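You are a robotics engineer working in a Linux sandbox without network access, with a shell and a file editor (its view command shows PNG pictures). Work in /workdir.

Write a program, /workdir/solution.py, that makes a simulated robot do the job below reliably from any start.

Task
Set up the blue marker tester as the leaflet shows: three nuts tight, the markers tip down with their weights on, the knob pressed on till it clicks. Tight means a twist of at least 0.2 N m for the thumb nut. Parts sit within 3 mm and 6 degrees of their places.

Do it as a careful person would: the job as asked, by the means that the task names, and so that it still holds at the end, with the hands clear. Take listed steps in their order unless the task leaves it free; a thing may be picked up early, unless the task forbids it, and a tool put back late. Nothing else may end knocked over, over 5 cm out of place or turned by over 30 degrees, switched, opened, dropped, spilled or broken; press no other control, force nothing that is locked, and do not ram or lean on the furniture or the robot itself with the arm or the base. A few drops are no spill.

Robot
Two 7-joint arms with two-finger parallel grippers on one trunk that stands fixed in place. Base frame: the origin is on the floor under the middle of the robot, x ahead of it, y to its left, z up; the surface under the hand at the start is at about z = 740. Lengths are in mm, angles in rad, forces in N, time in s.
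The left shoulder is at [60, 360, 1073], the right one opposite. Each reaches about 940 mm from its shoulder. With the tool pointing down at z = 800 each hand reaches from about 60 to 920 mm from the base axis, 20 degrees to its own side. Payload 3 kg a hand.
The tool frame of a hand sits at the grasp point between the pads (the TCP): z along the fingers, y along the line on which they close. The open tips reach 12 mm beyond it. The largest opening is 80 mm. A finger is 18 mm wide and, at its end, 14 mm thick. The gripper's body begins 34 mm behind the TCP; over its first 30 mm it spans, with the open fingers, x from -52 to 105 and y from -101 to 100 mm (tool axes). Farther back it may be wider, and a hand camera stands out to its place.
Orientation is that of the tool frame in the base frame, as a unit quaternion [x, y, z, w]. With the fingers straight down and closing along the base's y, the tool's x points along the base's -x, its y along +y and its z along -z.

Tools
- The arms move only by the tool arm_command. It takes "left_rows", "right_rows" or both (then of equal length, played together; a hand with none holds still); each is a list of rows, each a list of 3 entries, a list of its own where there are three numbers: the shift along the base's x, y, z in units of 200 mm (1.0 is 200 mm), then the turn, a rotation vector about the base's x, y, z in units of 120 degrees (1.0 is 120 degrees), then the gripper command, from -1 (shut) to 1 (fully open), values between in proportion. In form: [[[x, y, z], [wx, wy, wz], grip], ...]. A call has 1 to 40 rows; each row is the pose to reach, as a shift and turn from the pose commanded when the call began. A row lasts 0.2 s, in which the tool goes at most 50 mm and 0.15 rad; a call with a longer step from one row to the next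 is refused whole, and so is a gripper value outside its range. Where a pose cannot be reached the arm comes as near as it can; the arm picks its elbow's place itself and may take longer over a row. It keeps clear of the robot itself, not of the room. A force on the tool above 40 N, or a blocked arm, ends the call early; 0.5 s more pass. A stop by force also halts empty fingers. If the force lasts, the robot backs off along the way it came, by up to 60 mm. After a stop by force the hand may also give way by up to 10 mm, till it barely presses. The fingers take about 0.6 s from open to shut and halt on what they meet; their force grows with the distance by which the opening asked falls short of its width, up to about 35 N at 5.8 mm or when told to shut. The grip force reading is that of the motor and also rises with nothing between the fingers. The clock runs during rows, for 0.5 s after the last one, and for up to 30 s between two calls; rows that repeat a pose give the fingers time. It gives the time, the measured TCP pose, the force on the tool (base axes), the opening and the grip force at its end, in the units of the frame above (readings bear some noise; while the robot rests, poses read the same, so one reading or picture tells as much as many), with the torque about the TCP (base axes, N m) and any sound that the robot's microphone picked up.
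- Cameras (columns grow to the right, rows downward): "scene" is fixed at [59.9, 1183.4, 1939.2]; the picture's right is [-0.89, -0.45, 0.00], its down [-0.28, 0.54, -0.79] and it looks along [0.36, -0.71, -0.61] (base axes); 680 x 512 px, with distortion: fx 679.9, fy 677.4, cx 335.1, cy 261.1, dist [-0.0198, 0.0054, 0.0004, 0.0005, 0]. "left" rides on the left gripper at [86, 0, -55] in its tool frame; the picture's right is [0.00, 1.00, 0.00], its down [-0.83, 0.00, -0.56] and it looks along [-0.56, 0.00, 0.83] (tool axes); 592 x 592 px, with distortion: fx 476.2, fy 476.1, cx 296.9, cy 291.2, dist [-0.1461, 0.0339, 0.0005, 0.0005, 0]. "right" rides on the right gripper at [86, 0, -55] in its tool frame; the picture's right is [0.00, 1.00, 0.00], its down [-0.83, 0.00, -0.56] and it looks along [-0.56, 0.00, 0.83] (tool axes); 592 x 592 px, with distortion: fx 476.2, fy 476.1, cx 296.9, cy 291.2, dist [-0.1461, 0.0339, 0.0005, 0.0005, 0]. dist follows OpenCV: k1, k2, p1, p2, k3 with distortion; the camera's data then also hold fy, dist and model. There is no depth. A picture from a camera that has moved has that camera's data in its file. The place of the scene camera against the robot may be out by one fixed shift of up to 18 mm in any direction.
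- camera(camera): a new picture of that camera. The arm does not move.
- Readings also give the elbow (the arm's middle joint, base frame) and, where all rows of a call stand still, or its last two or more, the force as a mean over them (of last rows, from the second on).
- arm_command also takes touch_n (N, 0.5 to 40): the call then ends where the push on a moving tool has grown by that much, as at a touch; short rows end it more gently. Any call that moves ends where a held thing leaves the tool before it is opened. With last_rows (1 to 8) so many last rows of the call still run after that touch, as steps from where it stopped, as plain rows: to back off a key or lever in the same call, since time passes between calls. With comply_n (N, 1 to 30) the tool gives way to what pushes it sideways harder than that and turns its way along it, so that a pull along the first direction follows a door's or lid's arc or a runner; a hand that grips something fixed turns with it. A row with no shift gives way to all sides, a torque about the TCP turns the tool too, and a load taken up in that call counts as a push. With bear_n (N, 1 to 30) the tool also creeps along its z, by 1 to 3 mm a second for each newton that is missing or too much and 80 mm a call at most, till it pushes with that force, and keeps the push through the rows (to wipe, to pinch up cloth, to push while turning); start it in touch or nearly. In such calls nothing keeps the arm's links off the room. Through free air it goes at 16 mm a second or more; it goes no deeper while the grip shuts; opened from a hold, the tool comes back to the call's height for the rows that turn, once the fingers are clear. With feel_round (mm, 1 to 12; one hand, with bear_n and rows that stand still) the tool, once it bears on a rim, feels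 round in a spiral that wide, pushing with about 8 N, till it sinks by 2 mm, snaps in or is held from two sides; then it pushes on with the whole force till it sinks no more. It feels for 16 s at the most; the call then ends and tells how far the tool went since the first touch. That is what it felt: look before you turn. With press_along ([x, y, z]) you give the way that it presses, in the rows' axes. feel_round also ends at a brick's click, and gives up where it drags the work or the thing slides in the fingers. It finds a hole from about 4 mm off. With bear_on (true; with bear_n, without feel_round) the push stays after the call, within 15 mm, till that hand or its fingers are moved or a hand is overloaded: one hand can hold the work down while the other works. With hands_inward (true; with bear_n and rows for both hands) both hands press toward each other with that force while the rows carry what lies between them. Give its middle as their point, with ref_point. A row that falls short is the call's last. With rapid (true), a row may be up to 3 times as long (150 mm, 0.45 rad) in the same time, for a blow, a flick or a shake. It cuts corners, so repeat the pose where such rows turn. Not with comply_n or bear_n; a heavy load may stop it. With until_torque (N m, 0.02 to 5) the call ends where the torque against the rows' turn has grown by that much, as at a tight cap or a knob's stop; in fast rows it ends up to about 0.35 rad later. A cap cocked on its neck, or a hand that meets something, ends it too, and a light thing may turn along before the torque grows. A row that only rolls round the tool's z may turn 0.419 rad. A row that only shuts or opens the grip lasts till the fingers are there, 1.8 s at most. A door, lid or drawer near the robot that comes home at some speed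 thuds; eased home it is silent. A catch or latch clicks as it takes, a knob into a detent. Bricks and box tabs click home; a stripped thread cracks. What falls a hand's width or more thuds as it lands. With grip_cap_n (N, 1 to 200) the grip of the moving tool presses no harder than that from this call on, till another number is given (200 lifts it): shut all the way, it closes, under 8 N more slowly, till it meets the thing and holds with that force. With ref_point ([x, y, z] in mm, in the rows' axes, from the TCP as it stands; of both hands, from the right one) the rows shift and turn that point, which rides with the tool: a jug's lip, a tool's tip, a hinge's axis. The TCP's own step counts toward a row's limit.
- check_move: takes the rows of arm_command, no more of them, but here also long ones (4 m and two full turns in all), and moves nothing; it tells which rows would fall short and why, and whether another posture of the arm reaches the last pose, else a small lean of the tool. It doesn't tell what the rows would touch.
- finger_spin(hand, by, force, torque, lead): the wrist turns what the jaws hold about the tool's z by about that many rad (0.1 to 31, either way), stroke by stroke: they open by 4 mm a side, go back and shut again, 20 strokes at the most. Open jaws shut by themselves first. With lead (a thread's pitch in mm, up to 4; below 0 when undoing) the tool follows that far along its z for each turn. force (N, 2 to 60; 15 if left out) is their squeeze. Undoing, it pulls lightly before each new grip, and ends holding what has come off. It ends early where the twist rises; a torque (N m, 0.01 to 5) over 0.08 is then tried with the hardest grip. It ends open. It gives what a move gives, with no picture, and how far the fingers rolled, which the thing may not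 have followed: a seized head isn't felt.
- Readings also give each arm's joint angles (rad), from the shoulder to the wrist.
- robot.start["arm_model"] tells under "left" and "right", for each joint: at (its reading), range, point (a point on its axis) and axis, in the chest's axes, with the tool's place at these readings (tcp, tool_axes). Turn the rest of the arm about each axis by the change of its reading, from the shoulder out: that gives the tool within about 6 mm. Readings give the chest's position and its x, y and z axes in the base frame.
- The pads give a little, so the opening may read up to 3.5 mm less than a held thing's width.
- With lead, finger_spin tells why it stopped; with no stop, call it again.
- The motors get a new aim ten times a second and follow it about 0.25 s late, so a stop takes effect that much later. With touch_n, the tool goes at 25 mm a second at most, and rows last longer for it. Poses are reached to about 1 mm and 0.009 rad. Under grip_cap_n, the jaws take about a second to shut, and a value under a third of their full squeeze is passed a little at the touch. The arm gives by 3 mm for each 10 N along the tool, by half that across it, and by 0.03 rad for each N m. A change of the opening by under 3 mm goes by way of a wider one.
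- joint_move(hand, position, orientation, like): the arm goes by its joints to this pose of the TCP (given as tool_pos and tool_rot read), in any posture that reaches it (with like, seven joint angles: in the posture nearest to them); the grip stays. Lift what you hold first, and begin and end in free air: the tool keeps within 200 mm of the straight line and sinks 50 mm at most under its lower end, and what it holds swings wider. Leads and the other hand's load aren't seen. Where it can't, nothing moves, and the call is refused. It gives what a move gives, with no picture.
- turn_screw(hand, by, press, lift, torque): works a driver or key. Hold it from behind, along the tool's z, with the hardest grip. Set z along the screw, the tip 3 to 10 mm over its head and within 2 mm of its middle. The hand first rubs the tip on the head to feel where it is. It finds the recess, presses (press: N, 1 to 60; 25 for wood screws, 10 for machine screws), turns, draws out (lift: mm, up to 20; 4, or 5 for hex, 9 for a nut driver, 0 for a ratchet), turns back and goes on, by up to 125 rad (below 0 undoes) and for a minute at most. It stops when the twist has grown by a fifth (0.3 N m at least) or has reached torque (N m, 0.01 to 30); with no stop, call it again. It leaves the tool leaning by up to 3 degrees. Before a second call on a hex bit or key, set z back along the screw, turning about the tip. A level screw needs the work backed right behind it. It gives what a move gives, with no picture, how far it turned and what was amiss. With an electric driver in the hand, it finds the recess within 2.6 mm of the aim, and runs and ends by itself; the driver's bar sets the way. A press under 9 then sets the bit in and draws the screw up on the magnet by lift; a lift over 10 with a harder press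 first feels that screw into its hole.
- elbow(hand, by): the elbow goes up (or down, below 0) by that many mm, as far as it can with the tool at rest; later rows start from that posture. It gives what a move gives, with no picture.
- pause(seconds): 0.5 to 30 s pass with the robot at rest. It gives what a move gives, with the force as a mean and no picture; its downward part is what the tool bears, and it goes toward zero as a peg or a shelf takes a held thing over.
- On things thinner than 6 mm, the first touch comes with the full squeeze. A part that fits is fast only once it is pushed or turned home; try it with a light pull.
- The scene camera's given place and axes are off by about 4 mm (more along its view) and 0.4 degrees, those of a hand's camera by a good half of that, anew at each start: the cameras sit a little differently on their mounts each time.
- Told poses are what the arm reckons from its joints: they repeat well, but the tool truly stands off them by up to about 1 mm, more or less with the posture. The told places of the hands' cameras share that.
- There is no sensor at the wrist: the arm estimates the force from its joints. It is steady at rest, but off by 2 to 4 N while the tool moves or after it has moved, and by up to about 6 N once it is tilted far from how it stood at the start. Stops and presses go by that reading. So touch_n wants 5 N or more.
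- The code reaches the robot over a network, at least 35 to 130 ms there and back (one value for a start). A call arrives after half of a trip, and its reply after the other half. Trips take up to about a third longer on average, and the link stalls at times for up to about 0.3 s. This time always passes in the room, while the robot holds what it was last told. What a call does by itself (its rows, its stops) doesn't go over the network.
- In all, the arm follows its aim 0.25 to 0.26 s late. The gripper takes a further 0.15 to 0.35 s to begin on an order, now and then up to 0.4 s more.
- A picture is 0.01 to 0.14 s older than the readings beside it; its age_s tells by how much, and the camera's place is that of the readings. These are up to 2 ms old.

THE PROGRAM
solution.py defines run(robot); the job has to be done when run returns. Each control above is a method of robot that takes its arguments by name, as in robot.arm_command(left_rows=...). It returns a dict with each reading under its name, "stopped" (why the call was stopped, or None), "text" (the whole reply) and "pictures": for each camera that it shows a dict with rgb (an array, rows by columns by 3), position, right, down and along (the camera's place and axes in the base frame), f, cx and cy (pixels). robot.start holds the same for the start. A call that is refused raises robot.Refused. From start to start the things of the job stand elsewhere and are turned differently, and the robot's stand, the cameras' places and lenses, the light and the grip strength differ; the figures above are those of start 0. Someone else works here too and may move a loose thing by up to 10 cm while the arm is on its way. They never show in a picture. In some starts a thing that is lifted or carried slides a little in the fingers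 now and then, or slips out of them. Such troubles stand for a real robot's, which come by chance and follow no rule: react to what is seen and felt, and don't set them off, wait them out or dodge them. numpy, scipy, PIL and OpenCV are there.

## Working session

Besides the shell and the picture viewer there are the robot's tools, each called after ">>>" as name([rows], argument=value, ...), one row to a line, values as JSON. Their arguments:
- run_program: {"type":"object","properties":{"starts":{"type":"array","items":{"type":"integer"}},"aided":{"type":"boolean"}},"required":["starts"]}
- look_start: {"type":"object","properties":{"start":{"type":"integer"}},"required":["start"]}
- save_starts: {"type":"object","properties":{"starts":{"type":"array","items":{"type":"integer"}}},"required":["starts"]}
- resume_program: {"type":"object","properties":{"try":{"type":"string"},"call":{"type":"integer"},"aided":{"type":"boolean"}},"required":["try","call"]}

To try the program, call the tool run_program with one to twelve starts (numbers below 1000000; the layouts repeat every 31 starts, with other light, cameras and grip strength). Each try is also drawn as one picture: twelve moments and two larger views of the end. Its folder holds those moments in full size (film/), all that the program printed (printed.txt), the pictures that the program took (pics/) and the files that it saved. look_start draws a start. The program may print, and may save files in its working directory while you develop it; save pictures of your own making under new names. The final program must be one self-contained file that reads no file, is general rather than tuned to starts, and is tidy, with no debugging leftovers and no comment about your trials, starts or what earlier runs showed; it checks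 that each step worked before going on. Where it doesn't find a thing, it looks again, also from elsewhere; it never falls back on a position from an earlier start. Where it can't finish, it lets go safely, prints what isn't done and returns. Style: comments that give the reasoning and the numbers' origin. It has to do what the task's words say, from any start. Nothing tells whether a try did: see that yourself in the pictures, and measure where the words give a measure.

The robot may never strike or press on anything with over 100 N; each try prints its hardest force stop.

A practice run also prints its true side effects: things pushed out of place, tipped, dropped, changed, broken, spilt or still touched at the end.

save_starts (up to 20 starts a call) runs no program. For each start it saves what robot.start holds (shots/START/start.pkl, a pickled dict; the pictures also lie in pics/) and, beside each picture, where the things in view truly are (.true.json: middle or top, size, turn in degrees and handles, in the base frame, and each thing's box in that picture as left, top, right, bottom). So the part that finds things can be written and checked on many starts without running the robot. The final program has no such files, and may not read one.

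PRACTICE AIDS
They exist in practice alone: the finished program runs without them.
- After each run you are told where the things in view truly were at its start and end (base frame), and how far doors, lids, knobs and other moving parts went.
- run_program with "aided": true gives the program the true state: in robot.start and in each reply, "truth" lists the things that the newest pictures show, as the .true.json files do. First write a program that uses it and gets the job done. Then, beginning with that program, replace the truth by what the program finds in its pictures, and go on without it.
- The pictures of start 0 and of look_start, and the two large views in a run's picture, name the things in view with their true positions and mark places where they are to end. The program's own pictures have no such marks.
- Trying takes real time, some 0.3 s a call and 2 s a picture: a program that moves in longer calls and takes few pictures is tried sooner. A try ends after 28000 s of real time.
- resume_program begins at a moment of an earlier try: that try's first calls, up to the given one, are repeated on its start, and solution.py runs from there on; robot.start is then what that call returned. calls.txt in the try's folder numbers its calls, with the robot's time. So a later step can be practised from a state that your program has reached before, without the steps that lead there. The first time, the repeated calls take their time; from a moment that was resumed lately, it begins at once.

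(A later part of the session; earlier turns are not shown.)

```bash
cd /workdir && cat src/s1_shapes.py src/s3_kit.py
```

```text
import contextlib
import copy
import functools
import itertools
import re
from dataclasses import dataclass

import cv2
import numpy as np
from scipy.spatial.transform import Rotation

UP = np.array([0.0, 0.0, 1.0])


def unit(v):
    v = np.asarray(v, float)
    return v / np.maximum(np.linalg.norm(v, axis=-1, keepdims=True), 1e-9)


def turn(vector):
    return Rotation.from_rotvec(vector).as_matrix()


def turn_vector(matrix):
    return Rotation.from_matrix(matrix).as_rotvec()


def about_z(degrees):
    return turn(UP * np.radians(degrees))


def swing_vector(start, end):
    """The shortest turn that takes the direction start to the direction end."""
    axis = np.cross(start, end)
    size = np.linalg.norm(axis)
    if size < 1e-9:
        return np.zeros(3) if np.dot(start, end) > 0 else np.array([np.pi, 0, 0])
    return axis / size * np.arctan2(size, np.dot(start, end))


def swing(start, end):
    return turn(swing_vector(start, end))


def degrees_between(a, b):
    return np.degrees(np.arccos(np.clip(np.dot(a, b), -1, 1)))


class Pose:
    """A place p and axes R. Poses chain with @, and a pose called on points carries them along."""

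    def __init__(self, p=(0, 0, 0), R=np.eye(3)):
        self.p, self.R = np.array(p, float), np.array(R, float)

    def __matmul__(self, other):
        return Pose(self(other.p), self.R @ other.R)

    def __call__(self, points):
        return np.asarray(points, float) @ self.R.T + self.p

    def inverse(self):
        return Pose(-self.p @ self.R, self.R.T)

    def shifted(self, by):
        return Pose(self.p + by, self.R)

    def at_height(self, z):
        return Pose([self.p[0], self.p[1], z], self.R)

    @property
    def axis(self):
        return self.R[:, 2]

    @property
    def tilt(self):
        return degrees_between(self.axis, UP)

    @property
    def yaw(self):
        return np.degrees(np.arctan2(self.R[1, 0], self.R[0, 0]))


# ---------------------------------------------------------------- shapes

class Lathe:
    """A turned body, given by its outline: (radius, height) from the bottom, outward, up and back in."""

    def __init__(self, outline, at=(0, 0, 0), cut=False):
        self.outline, self.at, self.cut = np.array(outline, float), np.array(at, float), cut
        self.low, self.radius = self.outline[:, 1].min(), self.outline[:, 0].max()
        cells = np.round((self.outline - [0, self.low]) * 10).astype(np.int32) + [0, 4]
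        self.section = np.zeros((cells[:, 1].max() + 5, cells[:, 0].max() + 5), np.uint8)
        cv2.fillPoly(self.section, [cells], 1)
        # A skin of 0.2 mm counts as air, so that a body doesn't hide the edges that lie on it.
        self.section = (cv2.dilate if cut else cv2.erode)(self.section, np.ones((5, 5), np.uint8)) > 0

    def holds(self, points):
        q = points - self.at
        row = np.clip((q[..., 2] - self.low) * 10 + 4.5, 0, self.section.shape[0] - 1).astype(int)
        col = np.minimum(np.hypot(q[..., 0], q[..., 1]) * 10 + 0.5, self.section.shape[1] - 1).astype(int)
        return self.section[row, col]

    def edges(self, eye, step):
        """Points and directions of the rims, and of the lines along which the eye grazes the sides."""
        eye = eye - self.at
        found = []
        for r, h in self.outline[self.outline[:, 0] > 0]:
            a = np.linspace(0, 2 * np.pi, max(8, int(2 * np.pi * r / step)), endpoint=False)
            c, s, zero = np.cos(a), np.sin(a), 0 * a
            found.append(np.stack([r * c, r * s, zero + h, -s, c, zero], 1))
        for (r0, h0), (r1, h1) in zip(self.outline, self.outline[1:]):
            if h1 - h0 < 2.5 or self.cut:
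                continue
            cosine = (r0 + (r1 - r0) / (h1 - h0) * (eye[2] - h0)) / max(np.hypot(*eye[:2]), 1e-6)
            for side in (1, -1) if abs(cosine) < 1 else ():
                a = np.arctan2(eye[1], eye[0]) + side * np.arccos(cosine)
                found.append(line([r0 * np.cos(a), r0 * np.sin(a), h0], [r1 * np.cos(a), r1 * np.sin(a), h1], step))
        return np.concatenate(found) + np.r_[self.at, 0, 0, 0]

    def skin(self, step):
        rings = []
        for start, end in zip(self.outline, self.outline[1:]):
            for r, h in np.linspace(start, end, int(np.linalg.norm(end - start) / step) + 2):
                a = np.linspace(0, 2 * np.pi, int(2 * np.pi * r / step) + 1, endpoint=False)
                rings.append(np.stack([r * np.cos(a), r * np.sin(a), 0 * a + h], 1))
        return np.unique(np.concatenate(rings), axis=0) + self.at


class Box:
    cut = False

    def __init__(self, low, high):
        self.low, self.high = np.array(low, float), np.array(high, float)

    def holds(self, points):
        return np.all((points > self.low + 0.2) & (points < self.high - 0.2), axis=-1)

    def edges(self, eye, step):
        corners = np.array(list(itertools.product(*zip(self.low, self.high))))
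        return np.concatenate([line(a, b, step) for a, b in itertools.combinations(corners, 2)
                               if np.count_nonzero(a != b) == 1])

    def skin(self, step):
        sides = [np.linspace(a, b, int((b - a) / step) + 2) for a, b in zip(self.low, self.high)]
        points = np.stack(np.meshgrid(*sides), -1).reshape(-1, 3)
        return points[np.any((points == self.low) | (points == self.high), axis=1)]


def line(start, end, step):
    start, end = np.array(start, float), np.array(end, float)
    count = max(1, round(np.linalg.norm(end - start) / step))
    points = start + np.outer((np.arange(count) + 0.5) / count, end - start)
    return np.c_[points, np.tile(unit(end - start), (count, 1))]


class Shape:
    """Bodies that make up one thing. step is the spacing of the points along its edges."""
    SIGHT = np.array([0.7, 1.5, 3, 5, 8, 12, 17, 23, 30, 40, 55])

    def __init__(self, *bodies, step=2.0):
        self.bodies, self.step = bodies, step

    def holds(self, points):
        inside = np.zeros(points.shape[:-1], bool)
        for body in self.bodies:
            inside = inside & ~body.holds(points) if body.cut else inside | body.holds(points)
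        return inside

    def hides(self, points, eye):
        return self.holds(points[:, None] + unit(eye - points)[:, None] * self.SIGHT[:, None]).any(1)

    def edges(self, pose, eye, coarse=1):
        """The edges that the eye sees, as points and directions in the base frame."""
        eye = pose.inverse()(eye)
        found = np.concatenate([body.edges(eye, self.step * coarse) for body in self.bodies])
        found = found[~self.hides(found[:, :3], eye)]
        return pose(found[:, :3]), found[:, 3:] @ pose.R.T

    @functools.cache
    def skin(self, step):
        return np.concatenate([body.skin(step) for body in self.bodies if not body.cut])

    def aspects(self):
        """A turned shape's edges as seen from 0, 10, ... 180 degrees off its axis, padded to one length,
        and which entries count."""
        eyes = [350 * np.array([np.sin(a), 0, np.cos(a)]) for a in np.radians(np.arange(0, 181, 10))]
        seen = [np.hstack(self.edges(Pose(), eye, coarse=1.7)) for eye in eyes]
        length = max(map(len, seen))
        return (np.array([np.resize(edges, (length, 6)) for edges in seen]),
                np.array([np.arange(length) < len(edges) for edges in seen]))


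# ---------------------------------------------------------------- the kit

# All sizes are in mm, measured on the kit with the hand cameras. A part's origin is its middle, and
# its z points up once it is fitted.
TABLE = 740.0


@dataclass(eq=False)
class Kind:
    name: str
    shape: Shape
    count: int = 1
    tone: str = 'grey'
    width: float = 0       # across the place where it is gripped
    zone: tuple = (0, 0)   # the heights between which it can be gripped
    lean: float = 20       # degrees by which the hand may lean while it is fitted
    turned: bool = True    # the same from all sides
    two_ended: bool = False

    def bottom(self):
        return self.shape.skin(4)[:, 2].min()

    def top(self):
        return self.shape.skin(4)[:, 2].max()

    def size(self):
        return np.linalg.norm(self.shape.skin(4), axis=1).max()


def pin(radius, low, high, x=0, y=0, chamfer=0):
    top = [(radius, high - chamfer), (radius - chamfer, high)] if chamfer else [(radius, high)]
    return Lathe([(0, low), (radius, low), *top, (0, high)], at=(x, y, 0))


def hole(radius, low, high, x=0, y=0):
    return Lathe([(0, low), (radius, low), (radius, high), (0, high)], at=(x, y, 0), cut=True)


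# Places on the tester, from the middle of its top; x points away from the robot, y to the left.
SPINDLE, SHAFT = (0, 0), (-58, -82)
STUDS = (42, 88), (42, -88)
GUIDES = (42, 40), (42, 0), (42, -40)
SPINDLE_TOP, SHAFT_TOP, STUD_TOP = 40, 10, 90
TESTER = Kind('tester', Shape(
    Box((-79, -109, -40), (79, 109, 0)), pin(4, 0, SPINDLE_TOP, chamfer=1), pin(3, 0, SHAFT_TOP, *SHAFT),
    *(pin(4, 0, STUD_TOP, *stud, chamfer=1) for stud in STUDS),
    *(Box((80, y - 13, -40), (98, y + 13, -36)) for y in (-65, 65)),
    *(pin(5, -36, -32, 90, y) for y in (-65, 65)), step=4), tone='blue', turned=False)

# The parts board with its pegs and the marker rack, from the middle of its top.
PILLAR_PEGS = [(50, y) for y in (-46, 0, 46)]
RACK_HOLES = [(100, y) for y in (-46, 0, 46)]
BOARD = Kind('board', Shape(
    Box((-125, -70, -10), (125, 70, 0)), Box((82, -70, 0), (118, 70, 48)),
    *(pin(radius, 0, 6, x, y) for x, radius in ((-100, 3.5), (-50, 7), (0, 7), (50, 3.5)) for y in (-46, 0, 46)),
    *(hole(9.5, 8, 48, *at) for at in RACK_HOLES), step=4), turned=False)

KNOB = Kind('knob', Shape(Lathe([(3, -9), (12.4, -9), (12.4, -5.9), (10.3, -5), (10.4, 7.3), (8.9, 9), (0, 9)])),
            tone='red', width=22, zone=(-5, 8), lean=15)
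RING = Kind('ring', Shape(Lathe([(4.5, -4.3), (5.2, -5), (13.75, -5), (13.75, 5), (5.2, 5), (4.5, 4.3)])),
            tone='brown', width=27.5, zone=(-5, 5), lean=15, two_ended=True)
DISC_FACE = -5.3
DISC = Kind('disc', Shape(Lathe([(4.5, -10), (66, -10), (66, DISC_FACE), (15.6, DISC_FACE), (15.6, 9.8), (5.2, 9.8),
                                 (4.5, 9)]), step=3), width=31.2, zone=(-4, 10))
NUT = Kind('nut', Shape(Lathe([(4.3, -7.5), (8, -7.5), (8, -3.5), (13.2, -3.5), (13.2, 7.5), (5.1, 7.5), (4.3, 6.7)])),
           count=3, tone='yellow', width=26.4, zone=(-3.5, 7.5), lean=15)
PILLAR = Kind('pillar', Shape(Lathe([(4.6, -35), (8.8, -35), (8.8, 35), (4.8, 35)])),
              count=2, width=17.8, zone=(-35, 35), lean=48, two_ended=True)
BAR = Kind('bar', Shape(Box((-18, -104, -5), (18, 104, 5)), *(hole(5.2, -5, 5, 0, y) for y in (-88, 88)),
                        *(hole(12, -5, 5, 0, y) for y in (-40, 0, 40)), step=3),
           width=36, zone=(-5, 5), lean=15, turned=False, two_ended=True)
BUSH = Kind('bush', Shape(Lathe([(8.4, -15), (11.2, -15), (11.2, 0.9), (13.9, 0.9), (13.9, 14.7), (10.1, 14.9), (8.4, 12.8)])),
            count=3, width=27.8, zone=(1, 15), lean=25)
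MARKER = Kind('marker', Shape(Lathe([(0, -66), (0.8, -66), (2.2, -64), (2.2, -60), (2.9, -60), (5.1, -52), (5.3, -40), (7.8, -37),
                                     (7.9, -6.3), (7.9, 34), (7.7, 64), (6.7, 66), (0, 66)])),
              count=3, width=15.8, zone=(-37, 64), lean=48)
WEIGHT = Kind('weight', Shape(Lathe([(0, 0), (9, 0), (9, -14), (13, -14), (13, 13), (12.05, 14), (0, 14)])),
              count=3, width=26, zone=(-4, 13), lean=25)
SMALL_KINDS = KNOB, RING, NUT, BUSH, WEIGHT
PITCH = 1.25  # of the M8 threads


@dataclass(eq=False)
class Step:
    title: str
    kind: Kind
    at: tuple          # where on the tester
    seat: float        # the height of the part's middle over the tester's top, once it is home
    mouth: float       # the height of the top of what it goes onto or into
    mate: Kind = TESTER
    colour: str = ''
    thing: object = None  # the part, once it is home
    failures: int = 0

    @property
    def depth(self):
        """From where the part meets its mate to where it is home."""
        return self.mouth - self.seat - self.kind.bottom

    @property
    def left_over(self):
        """What remains of that after a push: a nut goes 3 mm onto its thread, and is turned the rest."""
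        return self.depth - 3 if self.kind is NUT else 0


def leaflet():
    """The leaflet's steps 2 to 10. It asks for the markers black, blue, red from the left."""
    hands, thirds = ('left', 'right'), ('left', 'middle', 'right')
    return [Step('the knob', KNOB, SHAFT, 9, SHAFT_TOP),
            Step('the thrust ring', RING, SPINDLE, 5, SPINDLE_TOP),
            Step('the disc', DISC, SPINDLE, 20, SPINDLE_TOP),
            Step('the nut on the spindle', NUT, SPINDLE, 37.5, SPINDLE_TOP),
            *(Step(f'the {name} pillar', PILLAR, at, 35, STUD_TOP) for name, at in zip(hands, STUDS)),
            Step('the bar', BAR, GUIDES[1], 75, STUD_TOP),
            *(Step(f'the {name} nut', NUT, at, 87.5, STUD_TOP) for name, at in zip(hands, STUDS)),
            *(Step(f'the {name} bush', BUSH, at, 79, 80, BAR) for name, at in zip(thirds, GUIDES)),
            *(Step(f'the {colour} marker', MARKER, at, 82, 94, BUSH, colour) for colour, at in zip(('black', 'blue', 'red'), GUIDES)),
            *(Step(f'the {name} weight', WEIGHT, at, 148, 148, MARKER) for name, at in zip(thirds, GUIDES))]


# ---------------------------------------------------------------- the hand

# The hand camera's place on the hand, from the robot's description.
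NOMINAL_MOUNT = Pose([86, 0, -55], np.array([[0, 1, 0], unit([-0.8277, 0, -0.5613]), unit([-0.5613, 0, 0.8277])]).T)


def finger_hulls(opening):
    """Corner points round each finger, in the tool frame."""
    sections = (9.2, 0, 14, 10), (9.2, 0, 15, -8), (11, 2, 28, -24), (13, 2, 30, -38)
    return [np.array([(x, side * (opening / 2 + y), z) for half, inner, outer, z in sections
                      for x in (-half, half) for y in (inner, outer)]) for side in (1, -1)]


class FingerLines:
    """The edges of the finger tips that the hand's own camera sees well."""
    cut = False

    def __init__(self, opening):
        self.lines = [np.array(ends) * [1, side, 1] + [0, side * opening / 2, 0] for side in (1, -1) for ends in (
            [(9.12, 0.5, 9.16), (9.12, 8, 9.16)], [(9.12, 9.07, -4.6), (9.12, 9.07, 8.4)],
            [(9.12, 13.88, -4), (9.12, 13.88, 8.4)], [(-8.9, 1, -5.5), (-8.9, 7, -5.5)],
            [(-7, 8.28, -5.6), (7, 8.28, -5.6)])]

    def holds(self, points):
        return np.zeros(points.shape[:-1], bool)

    def edges(self, eye, step):
        return np.concatenate([line(start, end, step) for start, end in self.lines])


def true_mount(pictures, opening):
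    """Each camera sits a few mm off its nominal place, too much for these fits. Where the fingers
    show in its pictures tells by how much."""
    views = [View(picture, NOMINAL_MOUNT) for picture in pictures]
    fingers = Shape(FingerLines(opening), step=1.0)
    starts = [Pose(shift) for shift in itertools.product(np.arange(-7.5, 8, 2.5), repeat=3)]
    rough = max((fit(fingers, start, views[:1], [3, 3, 3, 0.2, 0.02, 0.2], (8, 5, 3)) for start in starts),
                key=lambda found: found[1])[0]
    pose, score = fit(fingers, Pose(rough.p), views, [3, 3, 3, 0.2, 0.02, 0.2])
    return pose.inverse() @ NOMINAL_MOUNT, score
```

```bash
cd /workdir && cat src/s2_vision.py src/s4_world.py
```

```text
# ---------------------------------------------------------------- pictures

FAINT = 0.028  # a step of this share of the brightness per pixel counts as half an edge
GRAINY = 2.5   # as does one of this many times the picture's median slope, which is its grain
WAYS = 8       # edge directions that are told apart

# Colours are read as log(red / green), log(blue / green), which shade leaves alone. The mat, the
# commonest colour in view, serves as grey card against each camera's cast: it lies this far from grey.
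MAT_CHROMA = np.array([-0.17, -0.08])
# Hue (degrees), its tolerance and the least saturation, in that same plane.
TONES = {'yellow': (-80, 15, 0.3), 'brown': (-48, 17, 0.3), 'red': (0, 28, 0.35), 'blue': (118, 35, 0.18)}


def disc_kernel(radius):
    y, x = np.ogrid[-int(radius):int(radius) + 1, -int(radius):int(radius) + 1]
    return (np.hypot(x, y) <= radius).astype(np.uint8)


def grown(image, radius):
    return cv2.dilate(image.astype(np.uint8) if image.dtype == bool else image, disc_kernel(radius)).astype(image.dtype)


def chroma_of(rgb):
    logs = np.log(cv2.GaussianBlur(rgb.astype(np.float32), (0, 0), 1.2) + 3)
    return logs[..., [0, 2]] - logs[..., [1]]


def colour_cast(pictures):
    """What grey looks like to a camera, from the commonest greenish colour in its pictures."""
    chroma = np.concatenate([chroma_of(picture['rgb'])[::4, ::4].reshape(-1, 2) for picture in pictures])
    counts, reds, blues = np.histogram2d(*chroma.T, bins=50, range=[(-0.55, -0.05), (-0.35, 0.15)])
    row, col = np.unravel_index(np.argmax(cv2.GaussianBlur(counts, (0, 0), 1.5)), counts.shape)
    return np.array([reds[row], blues[col]]) + 0.005 - MAT_CHROMA


def way_index(normals):
    return np.round(np.arctan2(normals[..., 1], normals[..., 0]) * WAYS / np.pi).astype(int) % WAYS


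class View:
    """A picture with its camera (x right, y down, z along the view). blind: groups of points whose
    hulls block the view, as the fingers do."""

    def __init__(self, picture, camera, cast=(0, 0), blind=()):
        self.camera, self.cast = camera, np.float32(cast)
        self.focal = np.array([picture['f'], picture.get('fy', picture['f'])])
        self.middle = np.array([picture['cx'], picture['cy']])
        self.lens = np.array(picture.get('dist', np.zeros(5)), float)
        self.rgb = cv2.GaussianBlur(picture['rgb'].astype(np.float32), (0, 0), 0.7)
        self.grain = np.median(np.linalg.norm(self.rgb[::3, 2:] - self.rgb[::3, :-2], axis=2)) / 2
        self.usable = np.zeros(self.rgb.shape[:2], bool)
        self.usable[4:-4, 4:-4] = True
        for points in blind:
            self.usable &= ~grown(self.hull(points), 3)

    @property
    def eye(self):
        return self.camera.p

    def closer(self, centre, reach, density=1.4):
        """The part within reach mm of a point, as a view of its own with that many pixels to the mm."""
        zoom = density * np.linalg.norm(centre - self.eye) / self.focal[0]
        half = int(reach * density)
        corner = np.c_[zoom * np.eye(2), half - zoom * self.project(centre)]
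        part = View.__new__(View)
        part.camera, part.cast, part.lens = self.camera, self.cast, self.lens
        part.grain = self.grain * min(zoom, 1 / zoom)
        part.focal, part.middle = self.focal * zoom, corner @ np.r_[self.middle, 1]
        smooth = cv2.GaussianBlur(self.rgb, (0, 0), 0.7 * np.sqrt(max(zoom ** -2 - 1, 0.01)))
        part.rgb = cv2.warpAffine(smooth, corner, (2 * half, 2 * half), borderMode=cv2.BORDER_REPLICATE)
        part.usable = cv2.warpAffine(self.usable.astype(np.uint8), corner, (2 * half, 2 * half)) > 0
        part.usable[[0, -1]] = part.usable[:, [0, -1]] = False
        return part

    def project(self, points):
        q = (np.asarray(points, float) - self.eye) @ self.camera.R
        xy = np.clip(q[..., :2] / np.maximum(q[..., 2:], 1.0), -1.5, 1.5)
        x, y = xy[..., 0], xy[..., 1]
        k1, k2, p1, p2, k3 = self.lens
        r2 = x * x + y * y
        radial = 1 + r2 * (k1 + r2 * (k2 + r2 * k3))
        return np.stack([x * radial + 2 * p1 * x * y + p2 * (r2 + 2 * x * x),
                         y * radial + 2 * p2 * x * y + p1 * (r2 + 2 * y * y)], -1) * self.focal + self.middle

    def pixel(self, image, uv):
        """The image's values at the nearest pixels; the border stands for all that lies outside."""
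        col = np.clip(uv[..., 0] + 0.5, 0, image.shape[1] - 1).astype(int)
        row = np.clip(uv[..., 1] + 0.5, 0, image.shape[0] - 1).astype(int)
        return image[row, col]

    def shows(self, points):
        return self.pixel(self.usable, self.project(points))

    def hull(self, points):
        mask = np.zeros(self.usable.shape, np.uint8)
        return cv2.fillConvexPoly(mask, cv2.convexHull(self.project(points).round().astype(np.int32)), 1) > 0

    def normals(self, points, ways, uv):
        return unit(self.project(points + 0.1 * ways) - uv)[..., ::-1] * [1, -1]

    def outline(self, shape, pose, cover=None):
        """The shape's edge points that this picture can show, their pixels, and the normals there."""
        points, ways = shape.edges(pose, self.eye)
        uv = self.project(points)
        shown = self.pixel(self.usable, uv)
        if cover is not None:
            shown &= ~cover.hides(points, self.eye)
        return points[shown], uv[shown], self.normals(points, ways, uv)[shown]

    def chroma(self):
        return chroma_of(self.rgb) - self.cast

    def tone(self, name):
        """Which pixels have this colour."""
        if name == 'mat':
            return np.linalg.norm(self.chroma - MAT_CHROMA, axis=2) < 0.07
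        saturation = np.linalg.norm(self.chroma, axis=2)
        if name == 'grey':
            return (saturation < 0.2) & ~self.tone('mat')
        hue, tolerance, least = TONES[name]
        hues = np.degrees(np.arctan2(self.chroma[..., 1], self.chroma[..., 0]))
        return (np.abs(hues - hue) < tolerance) & (saturation > least)

    def sharpness(self, slope, level):
        return slope ** 2 / (slope ** 2 + (FAINT * (level + 15)) ** 2 + (GRAINY * self.grain) ** 2)

    def crests(self):
        """Per pixel, how clear an edge runs through it, and the angle of its normal."""
        level = cv2.blur(self.rgb.mean(2), (9, 9))
        gx, gy = (cv2.Sobel(self.rgb, cv2.CV_32F, *order) / 8 for order in ((1, 0), (0, 1)))
        xx, xy, yy = (gx * gx).sum(2), (gx * gy).sum(2), (gy * gy).sum(2)
        slope, angle = np.sqrt(np.hypot(xx - yy, 2 * xy)), 0.5 * np.arctan2(2 * xy, xx - yy)
        rows, cols = np.indices(slope.shape, np.float32)
        beside = [cv2.remap(slope, cols + k * np.cos(angle), rows + k * np.sin(angle), cv2.INTER_LINEAR) for k in (-1, 1)]
        return self.sharpness(slope, level) * (slope >= np.maximum(*beside)), angle

    def nearest_edges(self, uv, normals, reach):
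        """How far along each normal the best edge lies (pixels), and how clear it is (0 to 1)."""
        offsets = np.arange(-np.ceil(reach) - 1.5, np.ceil(reach) + 1.6, 0.5)
        at = (uv[:, None] + normals[:, None] * offsets[:, None]).astype(np.float32)
        along = (normals[:, None, ::-1] * [1, -1]).astype(np.float32)
        strips = [cv2.remap(self.rgb, at + k * along, None, cv2.INTER_LINEAR) for k in (-1, 0, 1)]
        profile = sum(strips) / 3
        level = profile.mean((1, 2))[:, None]
        slope = np.linalg.norm(profile[:, 2:] - profile[:, :-2], axis=2)
        crosswise = np.linalg.norm(strips[2] - strips[0], axis=2)[:, 2:-2] / 2
        before, peak, after = slope[:, :-2], slope[:, 1:-1], slope[:, 2:]
        place = offsets[2:-2] + 0.25 * (after - before) / np.maximum(2 * peak - before - after, 1e-6)
        clear = self.sharpness(np.maximum(peak - 1.5 * crosswise, 0), level) * ((peak >= before) & (peak > after))
        best = np.argmax(clear * (peak / (level + 15) + 0.3) * np.exp(-(offsets[2:-2] / reach) ** 2), axis=1)
        rows = np.arange(len(uv))
        return np.clip(place[rows, best], -reach - 1, reach + 1), clear[rows, best]


def motion(view, points, uv, normals, centre):
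    """How far the points' pixels move along their normals for small shifts of, and turns about, the centre."""
    shift = np.stack([((view.project(points + 0.01 * e) - uv) * normals).sum(1) * 100 for e in np.eye(3)], 1)
    return np.c_[shift, np.cross(points - centre, shift)]


def fit(shape, pose, views, doubt, reaches=(4, 3, 2, 1.5, 1.5), cover=None, axes=np.eye(3)):
    """Moves the shape till its edges lie on those of the pictures. doubt: how far the shifts along the axes
    (mm) and the turns about them (degrees) may be off at the outset. Gives the pose and the share of the edges found."""
    frame = np.kron(np.eye(2), axes)
    weight = frame / (np.r_[doubt[:3], np.radians(doubt[3:])] + 1e-5) ** 2 @ frame.T
    moved, score = np.zeros(6), 0.0
    for reach in reaches:
        rows = []
        for view in views:
            points, uv, normals = view.outline(shape, pose, cover)
            if len(points) >= 8:
                # Neighbouring points share their errors, so a view weighs as 30 points at the most.
                rows.append(np.c_[motion(view, points, uv, normals, pose.p), *view.nearest_edges(uv, normals, reach),
                                  np.full(len(points), min(1, 30 / len(points)))])
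        if not rows:
            return pose, 0.0
        rows = np.concatenate(rows)
        slope, (gap, clear, share) = rows[:, :6], rows[:, 6:].T
        step = np.zeros(6)
        for _ in range(4):
            agree = share * clear / (1 + ((gap - slope @ step) / (0.5 * reach)) ** 2) ** 2
            step = np.linalg.solve(slope.T @ (slope * agree[:, None]) + weight, slope.T @ (gap * agree) - weight @ moved)
        moved += step
        pose = Pose(pose.p + step[:3], turn(step[3:]) @ pose.R)
        score = np.mean(clear * np.exp(-(gap - slope @ step) ** 2))
    return pose, score


# ---------------------------------------------------------------- the map

# The table is mapped in cells of 2 mm, as far as the arms reach.
CELL, CORNER = 2.0, np.array([200.0, -800.0])
CELLS = np.stack(np.meshgrid(np.arange(CORNER[0], 1200, CELL), np.arange(CORNER[1], 800, CELL), indexing='ij'), -1)


def cell_of(points):
    at = (np.asarray(points)[..., :2] - CORNER) / CELL + 0.5
    return (np.clip(at[..., 0], 0, CELLS.shape[0] - 1).astype(int),
            np.clip(at[..., 1], 0, CELLS.shape[1] - 1).astype(int))


def raised(xy, z):
    return np.concatenate([xy, np.broadcast_to(z, xy.shape[:-1])[..., None]], -1)


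@dataclass(eq=False)
class Thing:
    kind: Kind
    pose: Pose
    colour: str = ''
    lodged: bool = False  # on or in another part, not on the table
    fitted: bool = False  # at its place for good
    moves: int = 0        # how often it was set down elsewhere
    barred: tuple = ()    # grasps that failed on it

    def skin(self, step=1.5):
        return self.pose(self.kind.shape.skin(step))


class Relief:
    """The height of whatever stands on each cell."""
    SIGHT = np.r_[5:60:4, 60:260:8]

    def __init__(self, ground, things=()):
        self.heights = ground.copy()
        for thing in things:
            points = thing.skin()
            np.maximum.at(self.heights, cell_of(points), points[:, 2].astype(np.float32))

    def at(self, points):
        return self.heights[cell_of(points)]

    def hides(self, points, eye):
        rays = points[..., None, :] + unit(eye - points)[..., None, :] * self.SIGHT[:, None]
        return np.any(self.at(rays) > rays[..., 2] + 4, axis=-1)


BARE_TABLE = np.full(CELLS.shape[:2], TABLE, np.float32)


def tone_map(views, tone, z):
    """Per cell: how many views show the point at height z, and in how many it has the tone."""
    seen, toned = np.zeros((2,) + BARE_TABLE.shape, np.float32)
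    for view in views:
        uv = view.project(raised(CELLS, z))
        shown = view.pixel(view.usable, uv)
        seen += shown
        toned += shown & view.pixel(view.tone(tone), uv)
    return seen, toned


def footprint_matches(kind, inside, outside, yaws, lying=False, count=6):
    """The places and yaws at which the kind's footprint covers most of inside and its fringe most of outside."""
    reach = int(kind.size / CELL) + 8
    found = []
    for yaw in yaws:
        R = about_z(yaw) @ turn([0, np.pi / 2 * lying, 0])
        corners = (kind.shape.skin(4) @ R.T)[:, 1::-1] / CELL + reach
        body = cv2.fillConvexPoly(np.zeros((2 * reach + 1,) * 2, np.float32),
                                  cv2.convexHull(corners.round().astype(np.int32)), 1)
        fringe = grown(body, 5) - body
        match = cv2.filter2D(inside, -1, body / body.sum()) + cv2.filter2D(outside, -1, fringe / fringe.sum())
        best = np.unravel_index(np.argmax(match), match.shape)
        found.append((match[best], Pose([*CELLS[best], 0], R)))
    return [pose for _, pose in sorted(found, key=lambda entry: -entry[0])[:count]]


FLAT = [4, 4, 0, 0, 0, 3]    # doubts of a thing that lies flat at a known height
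WIDE = 8, 6, 4, 3, 2, 1.5    # reaches, in pixels, of a fit from a rough place
SEEN = 0.21                  # the score from which a thing counts as seen: chance gives up to 0.17


def find_flat(kind, views, inside, outside, yaws, cover=None):
    """The best fit of a large thing that stands flat on the table, and its score."""
    rough = footprint_matches(kind, inside, outside, yaws)
    return max((fit(kind.shape, pose.at_height(TABLE - kind.bottom), views, FLAT, WIDE, cover) for pose in rough),
               key=lambda found: found[1])


class Group:
    """Several things that are fitted as one, round the point centre."""

    def __init__(self, things, centre):
        self.members = [(thing.kind.shape, thing.pose.shifted(-centre)) for thing in things]

    def edges(self, pose, eye):
        return map(np.concatenate, zip(*(shape.edges(pose @ place, eye) for shape, place in self.members)))


def steady(views, things, cover):
    """Cameras point about 0.2 degrees off, which is 1.5 mm from the height of a survey. Each view is
    turned till the known things lie right in it, so that the views agree about the small parts."""
    for view in views:
        off = fit(Group(things, view.eye), Pose(view.eye), [view], [0.4, 0.4, 0.4, 0.2, 0.2, 0.2], (4, 3, 2, 1.5), cover)[0]
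        view.camera = Pose(view.eye) @ off.inverse() @ view.camera


def blue_maps(views):
    seen, blue = tone_map(views, 'blue', TABLE - TESTER.bottom)
    share = blue / np.maximum(seen, 1)
    return share, 1 - share


def mat_maps(views):
    """The cells that are covered by something, and those where some view shows the bare mat."""
    seen, mat = tone_map(views, 'mat', TABLE + 8)
    bare = (mat > 0.2 * seen) & (mat > 0)
    return ((seen > 0) & ~bare).astype(np.float32), bare.astype(np.float32)


def foreign_ground(covered, bare, known, tester):
    """Heights of all that isn't part of the job: large patches that hide the mat, and what wasn't seen."""
    on_mat = cv2.fillConvexPoly(np.zeros(bare.shape, np.uint8), cv2.convexHull(cv2.findNonZero(
        cv2.morphologyEx(bare.astype(np.uint8), cv2.MORPH_OPEN, disc_kernel(12)))), 1) > 0
    other = cv2.medianBlur((bare == 0).astype(np.uint8), 9).astype(bool) & ~grown(known.heights > TABLE, 2)
    # Parts are under 45 mm across, so a patch that holds a circle of 56 mm is something else.
    cores = cv2.erode(other.astype(np.uint8), disc_kernel(14))
    other = grown(cv2.morphologyEx(cores, cv2.MORPH_CLOSE, disc_kernel(20)), 15) > 0
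    # Behind the tester stand leaflets, 270 mm high, which lean back by 26 degrees: they rise by
    # 2 mm for each mm from their front edge. The other kit's pens are 160 mm high.
    behind = other & (CELLS[..., 0] > tester.p[0] + 115)
    slope = np.minimum(np.cumsum(behind, axis=0) * CELL * 2.05 + 8, 270)
    tall = np.where(behind, slope, 160)
    beside = ~on_mat & (CELLS[..., 0] < tester.p[0] + 115) & (covered > 0) | (CELLS[..., 0] < 400)
    return (TABLE + np.where(other, np.where(beside, 40, tall), 0)).astype(np.float32)
```

```bash
cd /workdir && cat src/s6_plan.py
```

```text
# ---------------------------------------------------------------- where a hand can be

SIDES = {'left': 1, 'right': -1}
DOWN = np.diag([-1.0, 1.0, -1.0])  # the tool's axes with the fingers straight down
# From the arm's model: the wrist's centre lies 207 mm behind the grasp point and 88 mm toward the
# shoulder. Upper arm and forearm together span 719 mm; 4 mm are kept in hand.
WRIST_BACK, WRIST_ASIDE, UPPER_ARM, FOREARM, SPAN = 207, 88, 327, 393, 715
RELEASE = 10  # mm by which the fingers open to let go
ROLL_FREEDOM = 138  # degrees to either side of the last joint's middle; it has 164

# The hand's bulk in the tool frame: palm, body, sensor box, camera with its stalk, wrist link and handle.
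HAND = Shape(Box((-20, -102, -62), (20, 102, -35)), Box((-31, -102, -110), (31, 102, -62)),
             Box((-52, -17, -82), (-28, 17, -46)), Box((78, -15, -84), (112, 15, -53)),
             Box((30, -10, -105), (85, 10, -72)), pin(45, -200, -110), Box((-22, -90, -155), (22, -25, -115)))


@functools.cache
def fingers(shut, wide):
    """The room that the fingers sweep between two openings."""
    sections = (9, 0.5, 14, -8, 12), (10, 2, 21, -17, -8), (11, 2, 28, -35, -17)
    return Shape(*(Box((-x, min(ys), back), (x, max(ys), front)) for x, inner, outer, back, front in sections
                   for ys in np.outer([1, -1], [shut / 2 + inner, wide / 2 + outer])))


def shoulder(side):
    return np.array([60.0, 360.0 * SIDES[side], 1073.0])


def nearer_side(point):
    return min(SIDES, key=lambda side: np.linalg.norm(point - shoulder(side)))


def wrist_centres(side, ps, Rs):
    z = Rs[..., 2]
    back = ps - WRIST_BACK * z
    toward = shoulder(side) - back
    return back, back + WRIST_ASIDE * unit(toward - (toward * z).sum(-1, keepdims=True) * z)


def stretch(side, ps, Rs):
    return np.linalg.norm(wrist_centres(side, ps, Rs)[1] - shoulder(side), axis=-1)


def lean_and_roll(side, ps, Rs):
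    """Splits the tool's turn into its lean from straight down (a level rotation vector), its yaw, and that
    yaw less the one at which the last joint stands in the middle of its range."""
    z = Rs[..., 2]
    lean = unit(np.cross(-UP, z)) * np.arccos(np.clip(-z[..., 2:], -1, 1))
    level = turn(-lean) @ Rs @ DOWN
    out = ps - shoulder(side)
    middle = np.arctan2(out[..., 1], out[..., 0]) - SIDES[side] * np.pi / 4
    roll = (np.arctan2(level[..., 1, 0], level[..., 0, 0]) - middle + np.pi) % (2 * np.pi) - np.pi
    return lean, middle + roll, roll


BALL = 60 * sphere_of_axes(18)
BALL = BALL[BALL[:, 2] < 1]


def arm_points(side, ps, Rs):
    """Points on the underside of wrist and forearm. The arm picks its elbow itself, so only half of the
    elbow's possible rise is counted on. The forearm bulges toward the robot's middle."""
    back, wrist = wrist_centres(side, ps, Rs)
    home = shoulder(side) - wrist
    span = np.linalg.norm(home, axis=-1, keepdims=True)
    rise = 0.5 * np.arccos(np.clip((FOREARM ** 2 + span ** 2 - UPPER_ARM ** 2) / (2 * FOREARM * span), -1, 1))
    forearm = unit(unit(home) + UP * np.tan(rise))
    inward = unit(np.cross(UP, home)) * SIDES[side]
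    centres = np.stack([back - 12 * Rs[..., 2], wrist, wrist + 70 * inward, wrist + 70 * inward + 80 * forearm,
                        wrist + 90 * forearm, wrist + 180 * forearm], 1)
    return (centres[:, :, None] + BALL).reshape(len(ps), -1, 3)


def posture_prices(side, ps, Rs, rise):
    """What speaks against each of these tool poses; infinite where the arm can't be there or rise from there."""
    lean, _, roll = lean_and_roll(side, ps, Rs)
    lean, roll = np.degrees(np.linalg.norm(lean, axis=1)), np.degrees(np.abs(roll))
    span = np.maximum(stretch(side, ps, Rs), stretch(side, ps + rise * UP, Rs))
    price = (lean / 22) ** 2 + (roll / 110) ** 4 + (np.maximum(span - 700, 0) / 15) ** 2 + 6 * np.abs(Rs[:, 2, 1])
    return np.where((span < SPAN) & (roll < ROLL_FREEDOM) & (lean < 56), price, np.inf)


class Room:
    """The relief, grown sideways by about 1, 3, 6 and 12 mm, to tell how freely a hand can be somewhere."""
    PRICES = np.array([np.inf, 9, 3, 1, 0])  # for clearing none, one ... all of them

    def __init__(self, relief):
        self.layers = np.stack([grown(relief.heights, radius) for radius in (0, 1, 2.5, 5.5)], -1)

    def sinking(self, side, ps, Rs, shut, wide, load=None, every=1):
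        """Per pose and layer: how deep the hand is in it. The finger tips keep 1.5 mm over what is below
        them, the rest 4 mm."""
        groups = [(fingers(shut, wide).skin(4.6), 1.5), (HAND.skin(12), 4)] + ([] if load is None else [(load, 0)])
        clouds = [(points[::every] @ Rs.transpose(0, 2, 1) + ps[:, None], gap) for points, gap in groups]
        clouds.append((arm_points(side, ps, Rs)[:, ::every], 4))
        return np.max([(self.layers[cell_of(cloud)] - cloud[..., 2:]).max(1) + gap for cloud, gap in clouds], axis=0)

    def cheapest(self, side, ps, Rs, prices, shut, wides, bound):
        """The best of some priced tool poses once the room is counted in, if it is under the bound: its
        price, the pose, and the opening that has room there."""
        best = bound, None, None
        for extra, wide in zip((0, 3), wides):
            able = np.flatnonzero(prices + extra < best[0])
            if len(able):
                able = able[self.sinking(side, ps[able], Rs[able], shut, wide, every=17)[:, 0] <= 0]
            for batch in np.array_split(able[np.argsort(prices[able])], len(able) // 6 + 1):
                if not len(batch) or prices[batch[0]] + extra >= best[0]:
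                    break
                sinking = self.sinking(side, ps[batch], Rs[batch], shut, wide)
                if np.abs(Rs[batch, 2, 1]).max() > 0.05:
                    above = ps[batch] + 18 * approach(Rs[batch])
                    sinking = np.maximum(sinking, self.sinking(side, above, Rs[batch], shut, wide))
                total = prices[batch] + extra + self.PRICES[(sinking <= 0).sum(1)]
                i = np.argmin(total)
                if total[i] < best[0]:
                    best = total[i], Pose(ps[batch[i]], Rs[batch[i]]), wide
        return best


def approach(Rs):
    """The steepest way out of a grasp that keeps the part between the open fingers."""
    closing = Rs[..., 1]
    return unit(UP - closing * closing[..., 2:])


def between(side, start, end, shares):
    """Tool poses on the way from start to end. The yaw goes round the way that the last joint can."""
    leans, yaws, _ = lean_and_roll(side, np.array([start.p, end.p]), np.array([start.R, end.R]))
    weights = np.c_[1 - shares, shares]
    return weights @ [start.p, end.p], turn(weights @ leans) @ turn(np.outer(weights @ yaws, UP)) @ DOWN


def sweep(side, start, end):
    """The mm and the radians between two tool poses."""
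    leans, yaws, _ = lean_and_roll(side, np.array([start.p, end.p]), np.array([start.R, end.R]))
    return np.linalg.norm(end.p - start.p), np.linalg.norm(leans[1] - leans[0]) + abs(yaws[1] - yaws[0])


def hop(room, side, start, end, shut, wide, load):
    """The lowest way up, across and down that keeps 14 mm above everything: the mm by which it is out
    of reach, and its two corners."""
    length, angle = sweep(side, start, end)
    shares = np.linspace(0, 1, int(max(length / 12, angle / 0.08)) + 2)
    lifts = np.maximum(room.sinking(side, *between(side, start, end, shares), shut, wide, load)[:, -1] + 14, 0)
    slopes = np.arange(-300, 301, 5.0)
    firsts = np.max(lifts - slopes[:, None] * shares, axis=1)
    seconds = firsts + slopes
    beyond = sum(np.maximum(stretch(side, pose.p + np.outer(rises, UP), pose.R) - max(SPAN, stretch(side, pose.p, pose.R)), 0)
                 for pose, rises in ((start, firsts), (end, seconds)))
    i = np.argmin(firsts ** 2 + seconds ** 2 + 1e5 * beyond)
    return beyond[i], [start.shifted(firsts[i] * UP), end.shifted(seconds[i] * UP)]


def within_reach(side, pose, span):
    """The pose, drawn toward the shoulder as far as need be."""
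    while stretch(side, pose.p, pose.R) > span:
        pose = pose.shifted(2 * unit((shoulder(side) - pose.p) * [1, 1, 0]))
    return pose


def route(room, side, start, end, *bulk):
    """The corners of a free way. Where the arm can't rise high enough for the straight one, it goes round
    by a point nearer to its shoulder."""
    beyond, corners = hop(room, side, start, end, *bulk)
    for distance, angle, anchor in itertools.product((60, 130), (0, 45, -45, 90, -90), (end, start)):
        if beyond < 1:
            break
        via = anchor.shifted(about_z(angle) @ unit((shoulder(side) - anchor.p) * [1, 1, 0]) * distance)
        (one, there), (other, on) = hop(room, side, start, via, *bulk), hop(room, side, via, end, *bulk)
        if one + other < beyond and stretch(side, via.p, via.R) < SPAN:
            beyond, corners = one + other, there + on
    return [within_reach(side, corner, SPAN + 2) for corner in corners]


def vantage(room, relief, side, tool, opening, centre, earlier=(), load=None):
    """A pose near the tool's, turned like it or with the fingers straight down, from which the camera
    sees a place from close by, past the things round it, and from another side than the earlier views.
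    A hand with a load stays turned as it is, and has only the upper part of its picture free."""
    upright = turn(UP * lean_and_roll(side, tool.p, tool.R)[1]) @ DOWN
    turns, rows = ((tool.R, upright), (-0.1, 0.05, 0.2, 0.35)) if load is None else ((tool.R,), (-0.4, -0.25, -0.1, 0.05))
    rays = unit([(x, y, 1) for x in (-0.35, 0, 0.35) for y in rows])
    Rs = np.array([R for R in turns for _ in range(4 * len(rays))])
    sights = np.concatenate([distance * rays @ (R @ NOMINAL_MOUNT.R).T for R in turns for distance in (150, 190, 240, 300)])
    ps = centre - sights - Rs @ NOMINAL_MOUNT.p
    worth = np.array([np.mean(~relief.hides(centre + 0.2 * BALL * [1, 1, -1], centre - sight)) for sight in sights])
    worth -= np.linalg.norm(ps - tool.p, axis=1) / 600 + 3 * np.maximum(unit(sights)[:, 2] + 0.72, 0)
    for view in earlier:
        worth += np.minimum(np.linalg.norm(unit(sights) - unit(centre - view.eye), axis=1), 0.6)
    worth -= 9 * (stretch(side, ps, Rs) > SPAN) + 9 * (room.sinking(side, ps, Rs, opening, opening, load, every=3)[:, -1] > -8)
    i = np.argmax(worth)
    return Pose(ps[i], Rs[i]) if worth[i] > -5 else within_reach(side, tool.shifted(60 * UP), SPAN)


# ---------------------------------------------------------------- grasps

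@dataclass(eq=False)
class Grasp:
    tool: Pose    # in the part's frame
    pitch: float  # degrees between the fingers and the part's axis
    price: float


@functools.cache
def grasps(kind):
    """Ways to pinch a part across its axis, the surest first: those in which the pads cover much of it."""
    low, high = kind.zone
    axis = np.outer(np.arange(low + 0.25, high, 0.5), UP)
    across = Pose(R=about_z(90 * (kind is BAR)))
    skin = across.inverse()(kind.shape.skin(4))
    pitches = [3, 6, 10, 15, 20, 25, 31, 37, 42, 47, 55]
    pitches += [72, 90, 108] * (kind not in (DISC, BAR)) + [125, 133, 140, 160, 175] * (kind in SMALL_KINDS)
    found = []
    for pitch in [0, *pitches, *np.negative(pitches).tolist()]:
        R = turn([0, np.radians(pitch), 0]) @ DOWN
        # The finger tips' corners are 12 mm beyond the grasp point and 9 mm beside it. They must clear
        # the table, whether the part stands on it, lies on it or is upside down.
        along, aside = np.abs(R[[2, 0]]) @ [9, 0, 12] + 1.8
        spread = np.array([0, 2.5, 5, 9, 13, 16.2, -4])
        if abs(pitch) < 60:
            heights = (DISC_FACE if kind is DISC else max(kind.bottom, high - 38)) + along + spread
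        else:
            heights = kind.top - along - spread if abs(pitch) > 120 else (low + high) / 2 + np.array([0, -4, 4])
        asides = (0, -20, 20) if kind is BAR else (0, np.sign(pitch) * (aside + 0.2 - kind.width / 2))[:1 + (28 < abs(pitch) < 150)]
        for height, aside in itertools.product(heights, asides):
            tool = Pose([aside, 0, height], R)
            # The pads reach from -9 to 9 across the fingers and from -7.5 to 10 along them.
            x, _, z = tool.inverse()(axis + [aside * (kind is BAR), 0, 0]).T
            covered = 0.5 * np.count_nonzero((np.abs(x) < 8.5) & (z > -7.5) & (z < 10))
            inside = tool.inverse()(skin)
            if covered >= 4.5 and not (HAND.holds(inside - 4 * UP).any() or
                                       fingers(kind.width + 2, kind.width + 14).holds(inside - 1.5 * UP).any()):
                found.append(Grasp(across @ tool, pitch, 6 * (1 - min(covered / min(high - low, 15), 1)) ** 1.5 + abs(aside) / 10))
    return sorted(found, key=lambda grasp: grasp.price)


def yaws_about(pose, angles, tool):
    frames = pose.R @ turn(np.outer(np.radians(angles), UP))
    return frames @ tool.p + pose.p, frames @ tool.R


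def round_about(kind, pose, tool):
    """The tool poses that hold a part this way, from all the sides from which it is alike."""
    return yaws_about(pose, np.arange(0, 360, 7.5 if kind.turned else 180), tool)


def ends_of(thing):
    """The poses that a thing can be taken to have: one that is alike at both ends has two."""
    poses = [thing.pose] + [thing.pose @ Pose(R=DOWN)] * thing.kind.two_ended
    return [pose for pose in poses if not thing.kind.two_ended or pose.tilt < 115]


@dataclass
class Plan:
    price: float
    side: str
    grasp: Grasp
    pick: Pose
    opening: float
    place: Pose

    @property
    def source(self):
        return self.pick @ self.grasp.tool.inverse()

    @property
    def target(self):
        return self.place @ self.grasp.tool.inverse()


def plan_move(room, thing, rests):
    """The best way to take a thing and set it down, or None. rests gives, for a grasp, groups of tool poses
    in which it may be set down, each with a price and the height from which it has to come."""
    kind, best, options = thing.kind, None, []
    for grasp, side, part in itertools.product(grasps(kind), SIDES, ends_of(thing)):
        ps, Rs = round_about(kind, part, grasp.tool)
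        if Rs[:, 2, 2].min() > -0.55 or (side, grasp.pitch) in thing.barred:
            continue
        picks = ps, Rs, posture_prices(side, ps, Rs, 60)
        for extra, ps, Rs, rise in rests(grasp) if np.isfinite(picks[2].min()) else ():
            places = ps, Rs, posture_prices(side, ps, Rs, rise)
            options.append((grasp.price + extra + picks[2].min() + places[2].min(), extra, side, grasp, picks, places))
    for least, extra, side, grasp, picks, places in sorted(options, key=lambda option: option[0]):
        bound = best.price - 0.2 if best else 99
        if least >= bound:
            break
        bound -= grasp.price + extra
        picking, pick, opening = room.cheapest(side, *picks, kind.width, kind.width + np.array([14, 7]), bound - places[2].min())
        if pick:
            placing, place, _ = room.cheapest(side, *places, kind.width, [kind.width + RELEASE], bound - picking)
            if place:
                best = Plan(grasp.price + extra + picking + placing, side, grasp, pick, opening, place)
    return best


def seated_at(kind, goal, rise):
    """For plan_move: the part is to be fitted at the goal."""
    return lambda grasp: [((grasp.pitch / 30) ** 2, *round_about(kind, goal, grasp.tool), rise)] * (abs(grasp.pitch) <= kind.lean)


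def can_be_raised(room, kind, spot, headings, sides):
    """Whether a part that lies at the spot with these headings can be taken to stand it up. For that the
    hand leans halfway toward the part's top, with the camera on its upper side."""
    grasp = next(grasp for grasp in grasps(kind) if grasp.pitch == -47 and grasp.tool.p[0])
    ps, Rs = yaws_about(Pose([*spot, TABLE + kind.width / 2]), headings, Pose(R=turn([0, np.pi / 2, 0])) @ grasp.tool)
    return np.any([(posture_prices(side, ps, Rs, 60) < 6) & (room.sinking(
        side, ps, Rs, kind.width, kind.width + 14, every=3)[:, 2] <= 0) for side in sides], axis=0)


def on_table(room, thing, spots, goal):
    """For plan_move: the part is to stand at one of the spots. One that lies or is upside down may need
    stages for that, and a marker can only lie. Let go within 15 degrees of a rest, a short part rocks into it."""
    kind = thing.kind
    now = min(pose.tilt for pose in ends_of(thing))
    stages = [(90, 0)] if kind is MARKER else [(0, 0), (90, 20), (180, 40)][:1 + (now > 45) + (now > 135)]
    places = []
    for (attitude, extra), (price, spot, yaws) in itertools.product(stages, spots):
        stays = attitude > 0 and abs(attitude - now) < 45
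        price += extra + 10 * thing.moves * stays
        if attitude == 90:
            ready = can_be_raised(room, kind, spot, yaws, SIDES if kind in SMALL_KINDS else [nearer_side(goal)])
            places += [(90, price, spot, yaws[ready]), (90, price + 12 + 12 * stays, spot, yaws[~ready])]
        else:
            places.append((attitude, price, spot, yaws))

    def rests(grasp):
        sign = 1 if grasp.pitch > 0 else -1
        for attitude, price, spot, yaws in places:
            off = abs(grasp.pitch) - attitude
            for slant, drop in itertools.product((0, 8, 15)[:3 if abs(off) > 30 and kind in SMALL_KINDS else 1], (0, 3)):
                if len(yaws) and abs(off) - slant < 56 and (drop == 0 or abs(grasp.pitch) > 30):
                    R = turn([0, -sign * np.radians(attitude + np.sign(off) * slant), 0])
                    height = TABLE + drop + (underside(kind, R[:, 2]) if kind.turned else -kind.bottom)
                    yield (price + (off / 30) ** 2 + slant / 4 + drop,
                           *yaws_about(Pose([*spot, height]), yaws + 180 * (sign > 0), Pose(R=R) @ grasp.tool), 40)
    return rests


def free_spots(relief, kind, near, goal):
    """Bare places for a part, with a price and the yaws at which it fits there: the best one that both hands
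    reach, and the best one for the hand that is nearer to the goal. What the hand must pass over is kept away."""
    clear, tall = (cv2.distanceTransform((relief.heights < TABLE + height).astype(np.uint8), cv2.DIST_L2, 5) * CELL
                   for height in (1, 39))
    cells = CELLS[::4, ::4].reshape(-1, 2)
    distances = np.array([np.linalg.norm(cells - shoulder(side)[:2], axis=-1) for side in SIDES])
    nearer = list(SIDES).index(nearer_side(goal))
    long = kind in (BAR, MARKER)
    found = []
    for price, distance in (0, distances.max(0)), (1, distances[nearer]):
        able = cells[(distance < 740) & (distances.min(0) > 400) & (cells[:, 0] > 430)]
        choices = []
        for yaw in (0, 45, 90, 135) if long else (0,):
            along = about_z(yaw)[:2, int(kind is BAR)] * long
            spine = able[:, None] + np.linspace(-1, 1, 15)[:, None] * along * (kind.size - kind.width / 2)
            gap = clear[cell_of(spine)].min(1) - (kind.width / 2 if long else kind.size)
            worth = np.minimum(gap, 38) + 0.2 * np.minimum(tall[cell_of(able)], 130) - 0.02 * np.linalg.norm(able - near[:2], axis=1)
            i = np.argmax(worth - 99 * (gap < 6))
            choices.append((price + (64 - worth[i]) / 10 + 99 * (gap[i] < 6), able[i], np.arange(yaw, 360, 180 if long else 15)))
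        found += sorted(choices, key=lambda choice: choice[0])[:2]
    return found


def plan_strokes(room, nut):
    """The hand that turns a nut best, its first pose, and the degrees that it can then turn clockwise."""
    best = 0, None, None, 0
    for side, pitch in itertools.product(SIDES, (0, 3, -3, 6, -6, 10, -10, 15, -15)):
        R = turn([0, np.radians(pitch), 0]) @ DOWN
        ps, Rs = round_about(NUT, nut, Pose([0, 0, 7.8 + abs(pitch) / 8], R))
        roll = lean_and_roll(side, ps, Rs)[2]
        free = (np.abs(roll) < np.radians(116)) & (stretch(side, ps + 15 * UP, Rs) < SPAN)
        if free.any():
            free[free] = room.sinking(side, ps[free], Rs[free], NUT.width, NUT.width + RELEASE)[:, 2] <= 0
        for is_free, run in itertools.groupby(np.argsort(-roll), key=lambda i: free[i]):
            run = list(run)
            angle = 7.5 * (len(run) - 1)
            # Only a hand that stands straight on the nut may roll fast.
            worth = angle / (1 + 0.3 * abs(pitch)) * is_free
            if worth > best[0]:
                best = worth, side, Pose(ps[run[0]], Rs[run[0]]), angle
    return best[1:]
```

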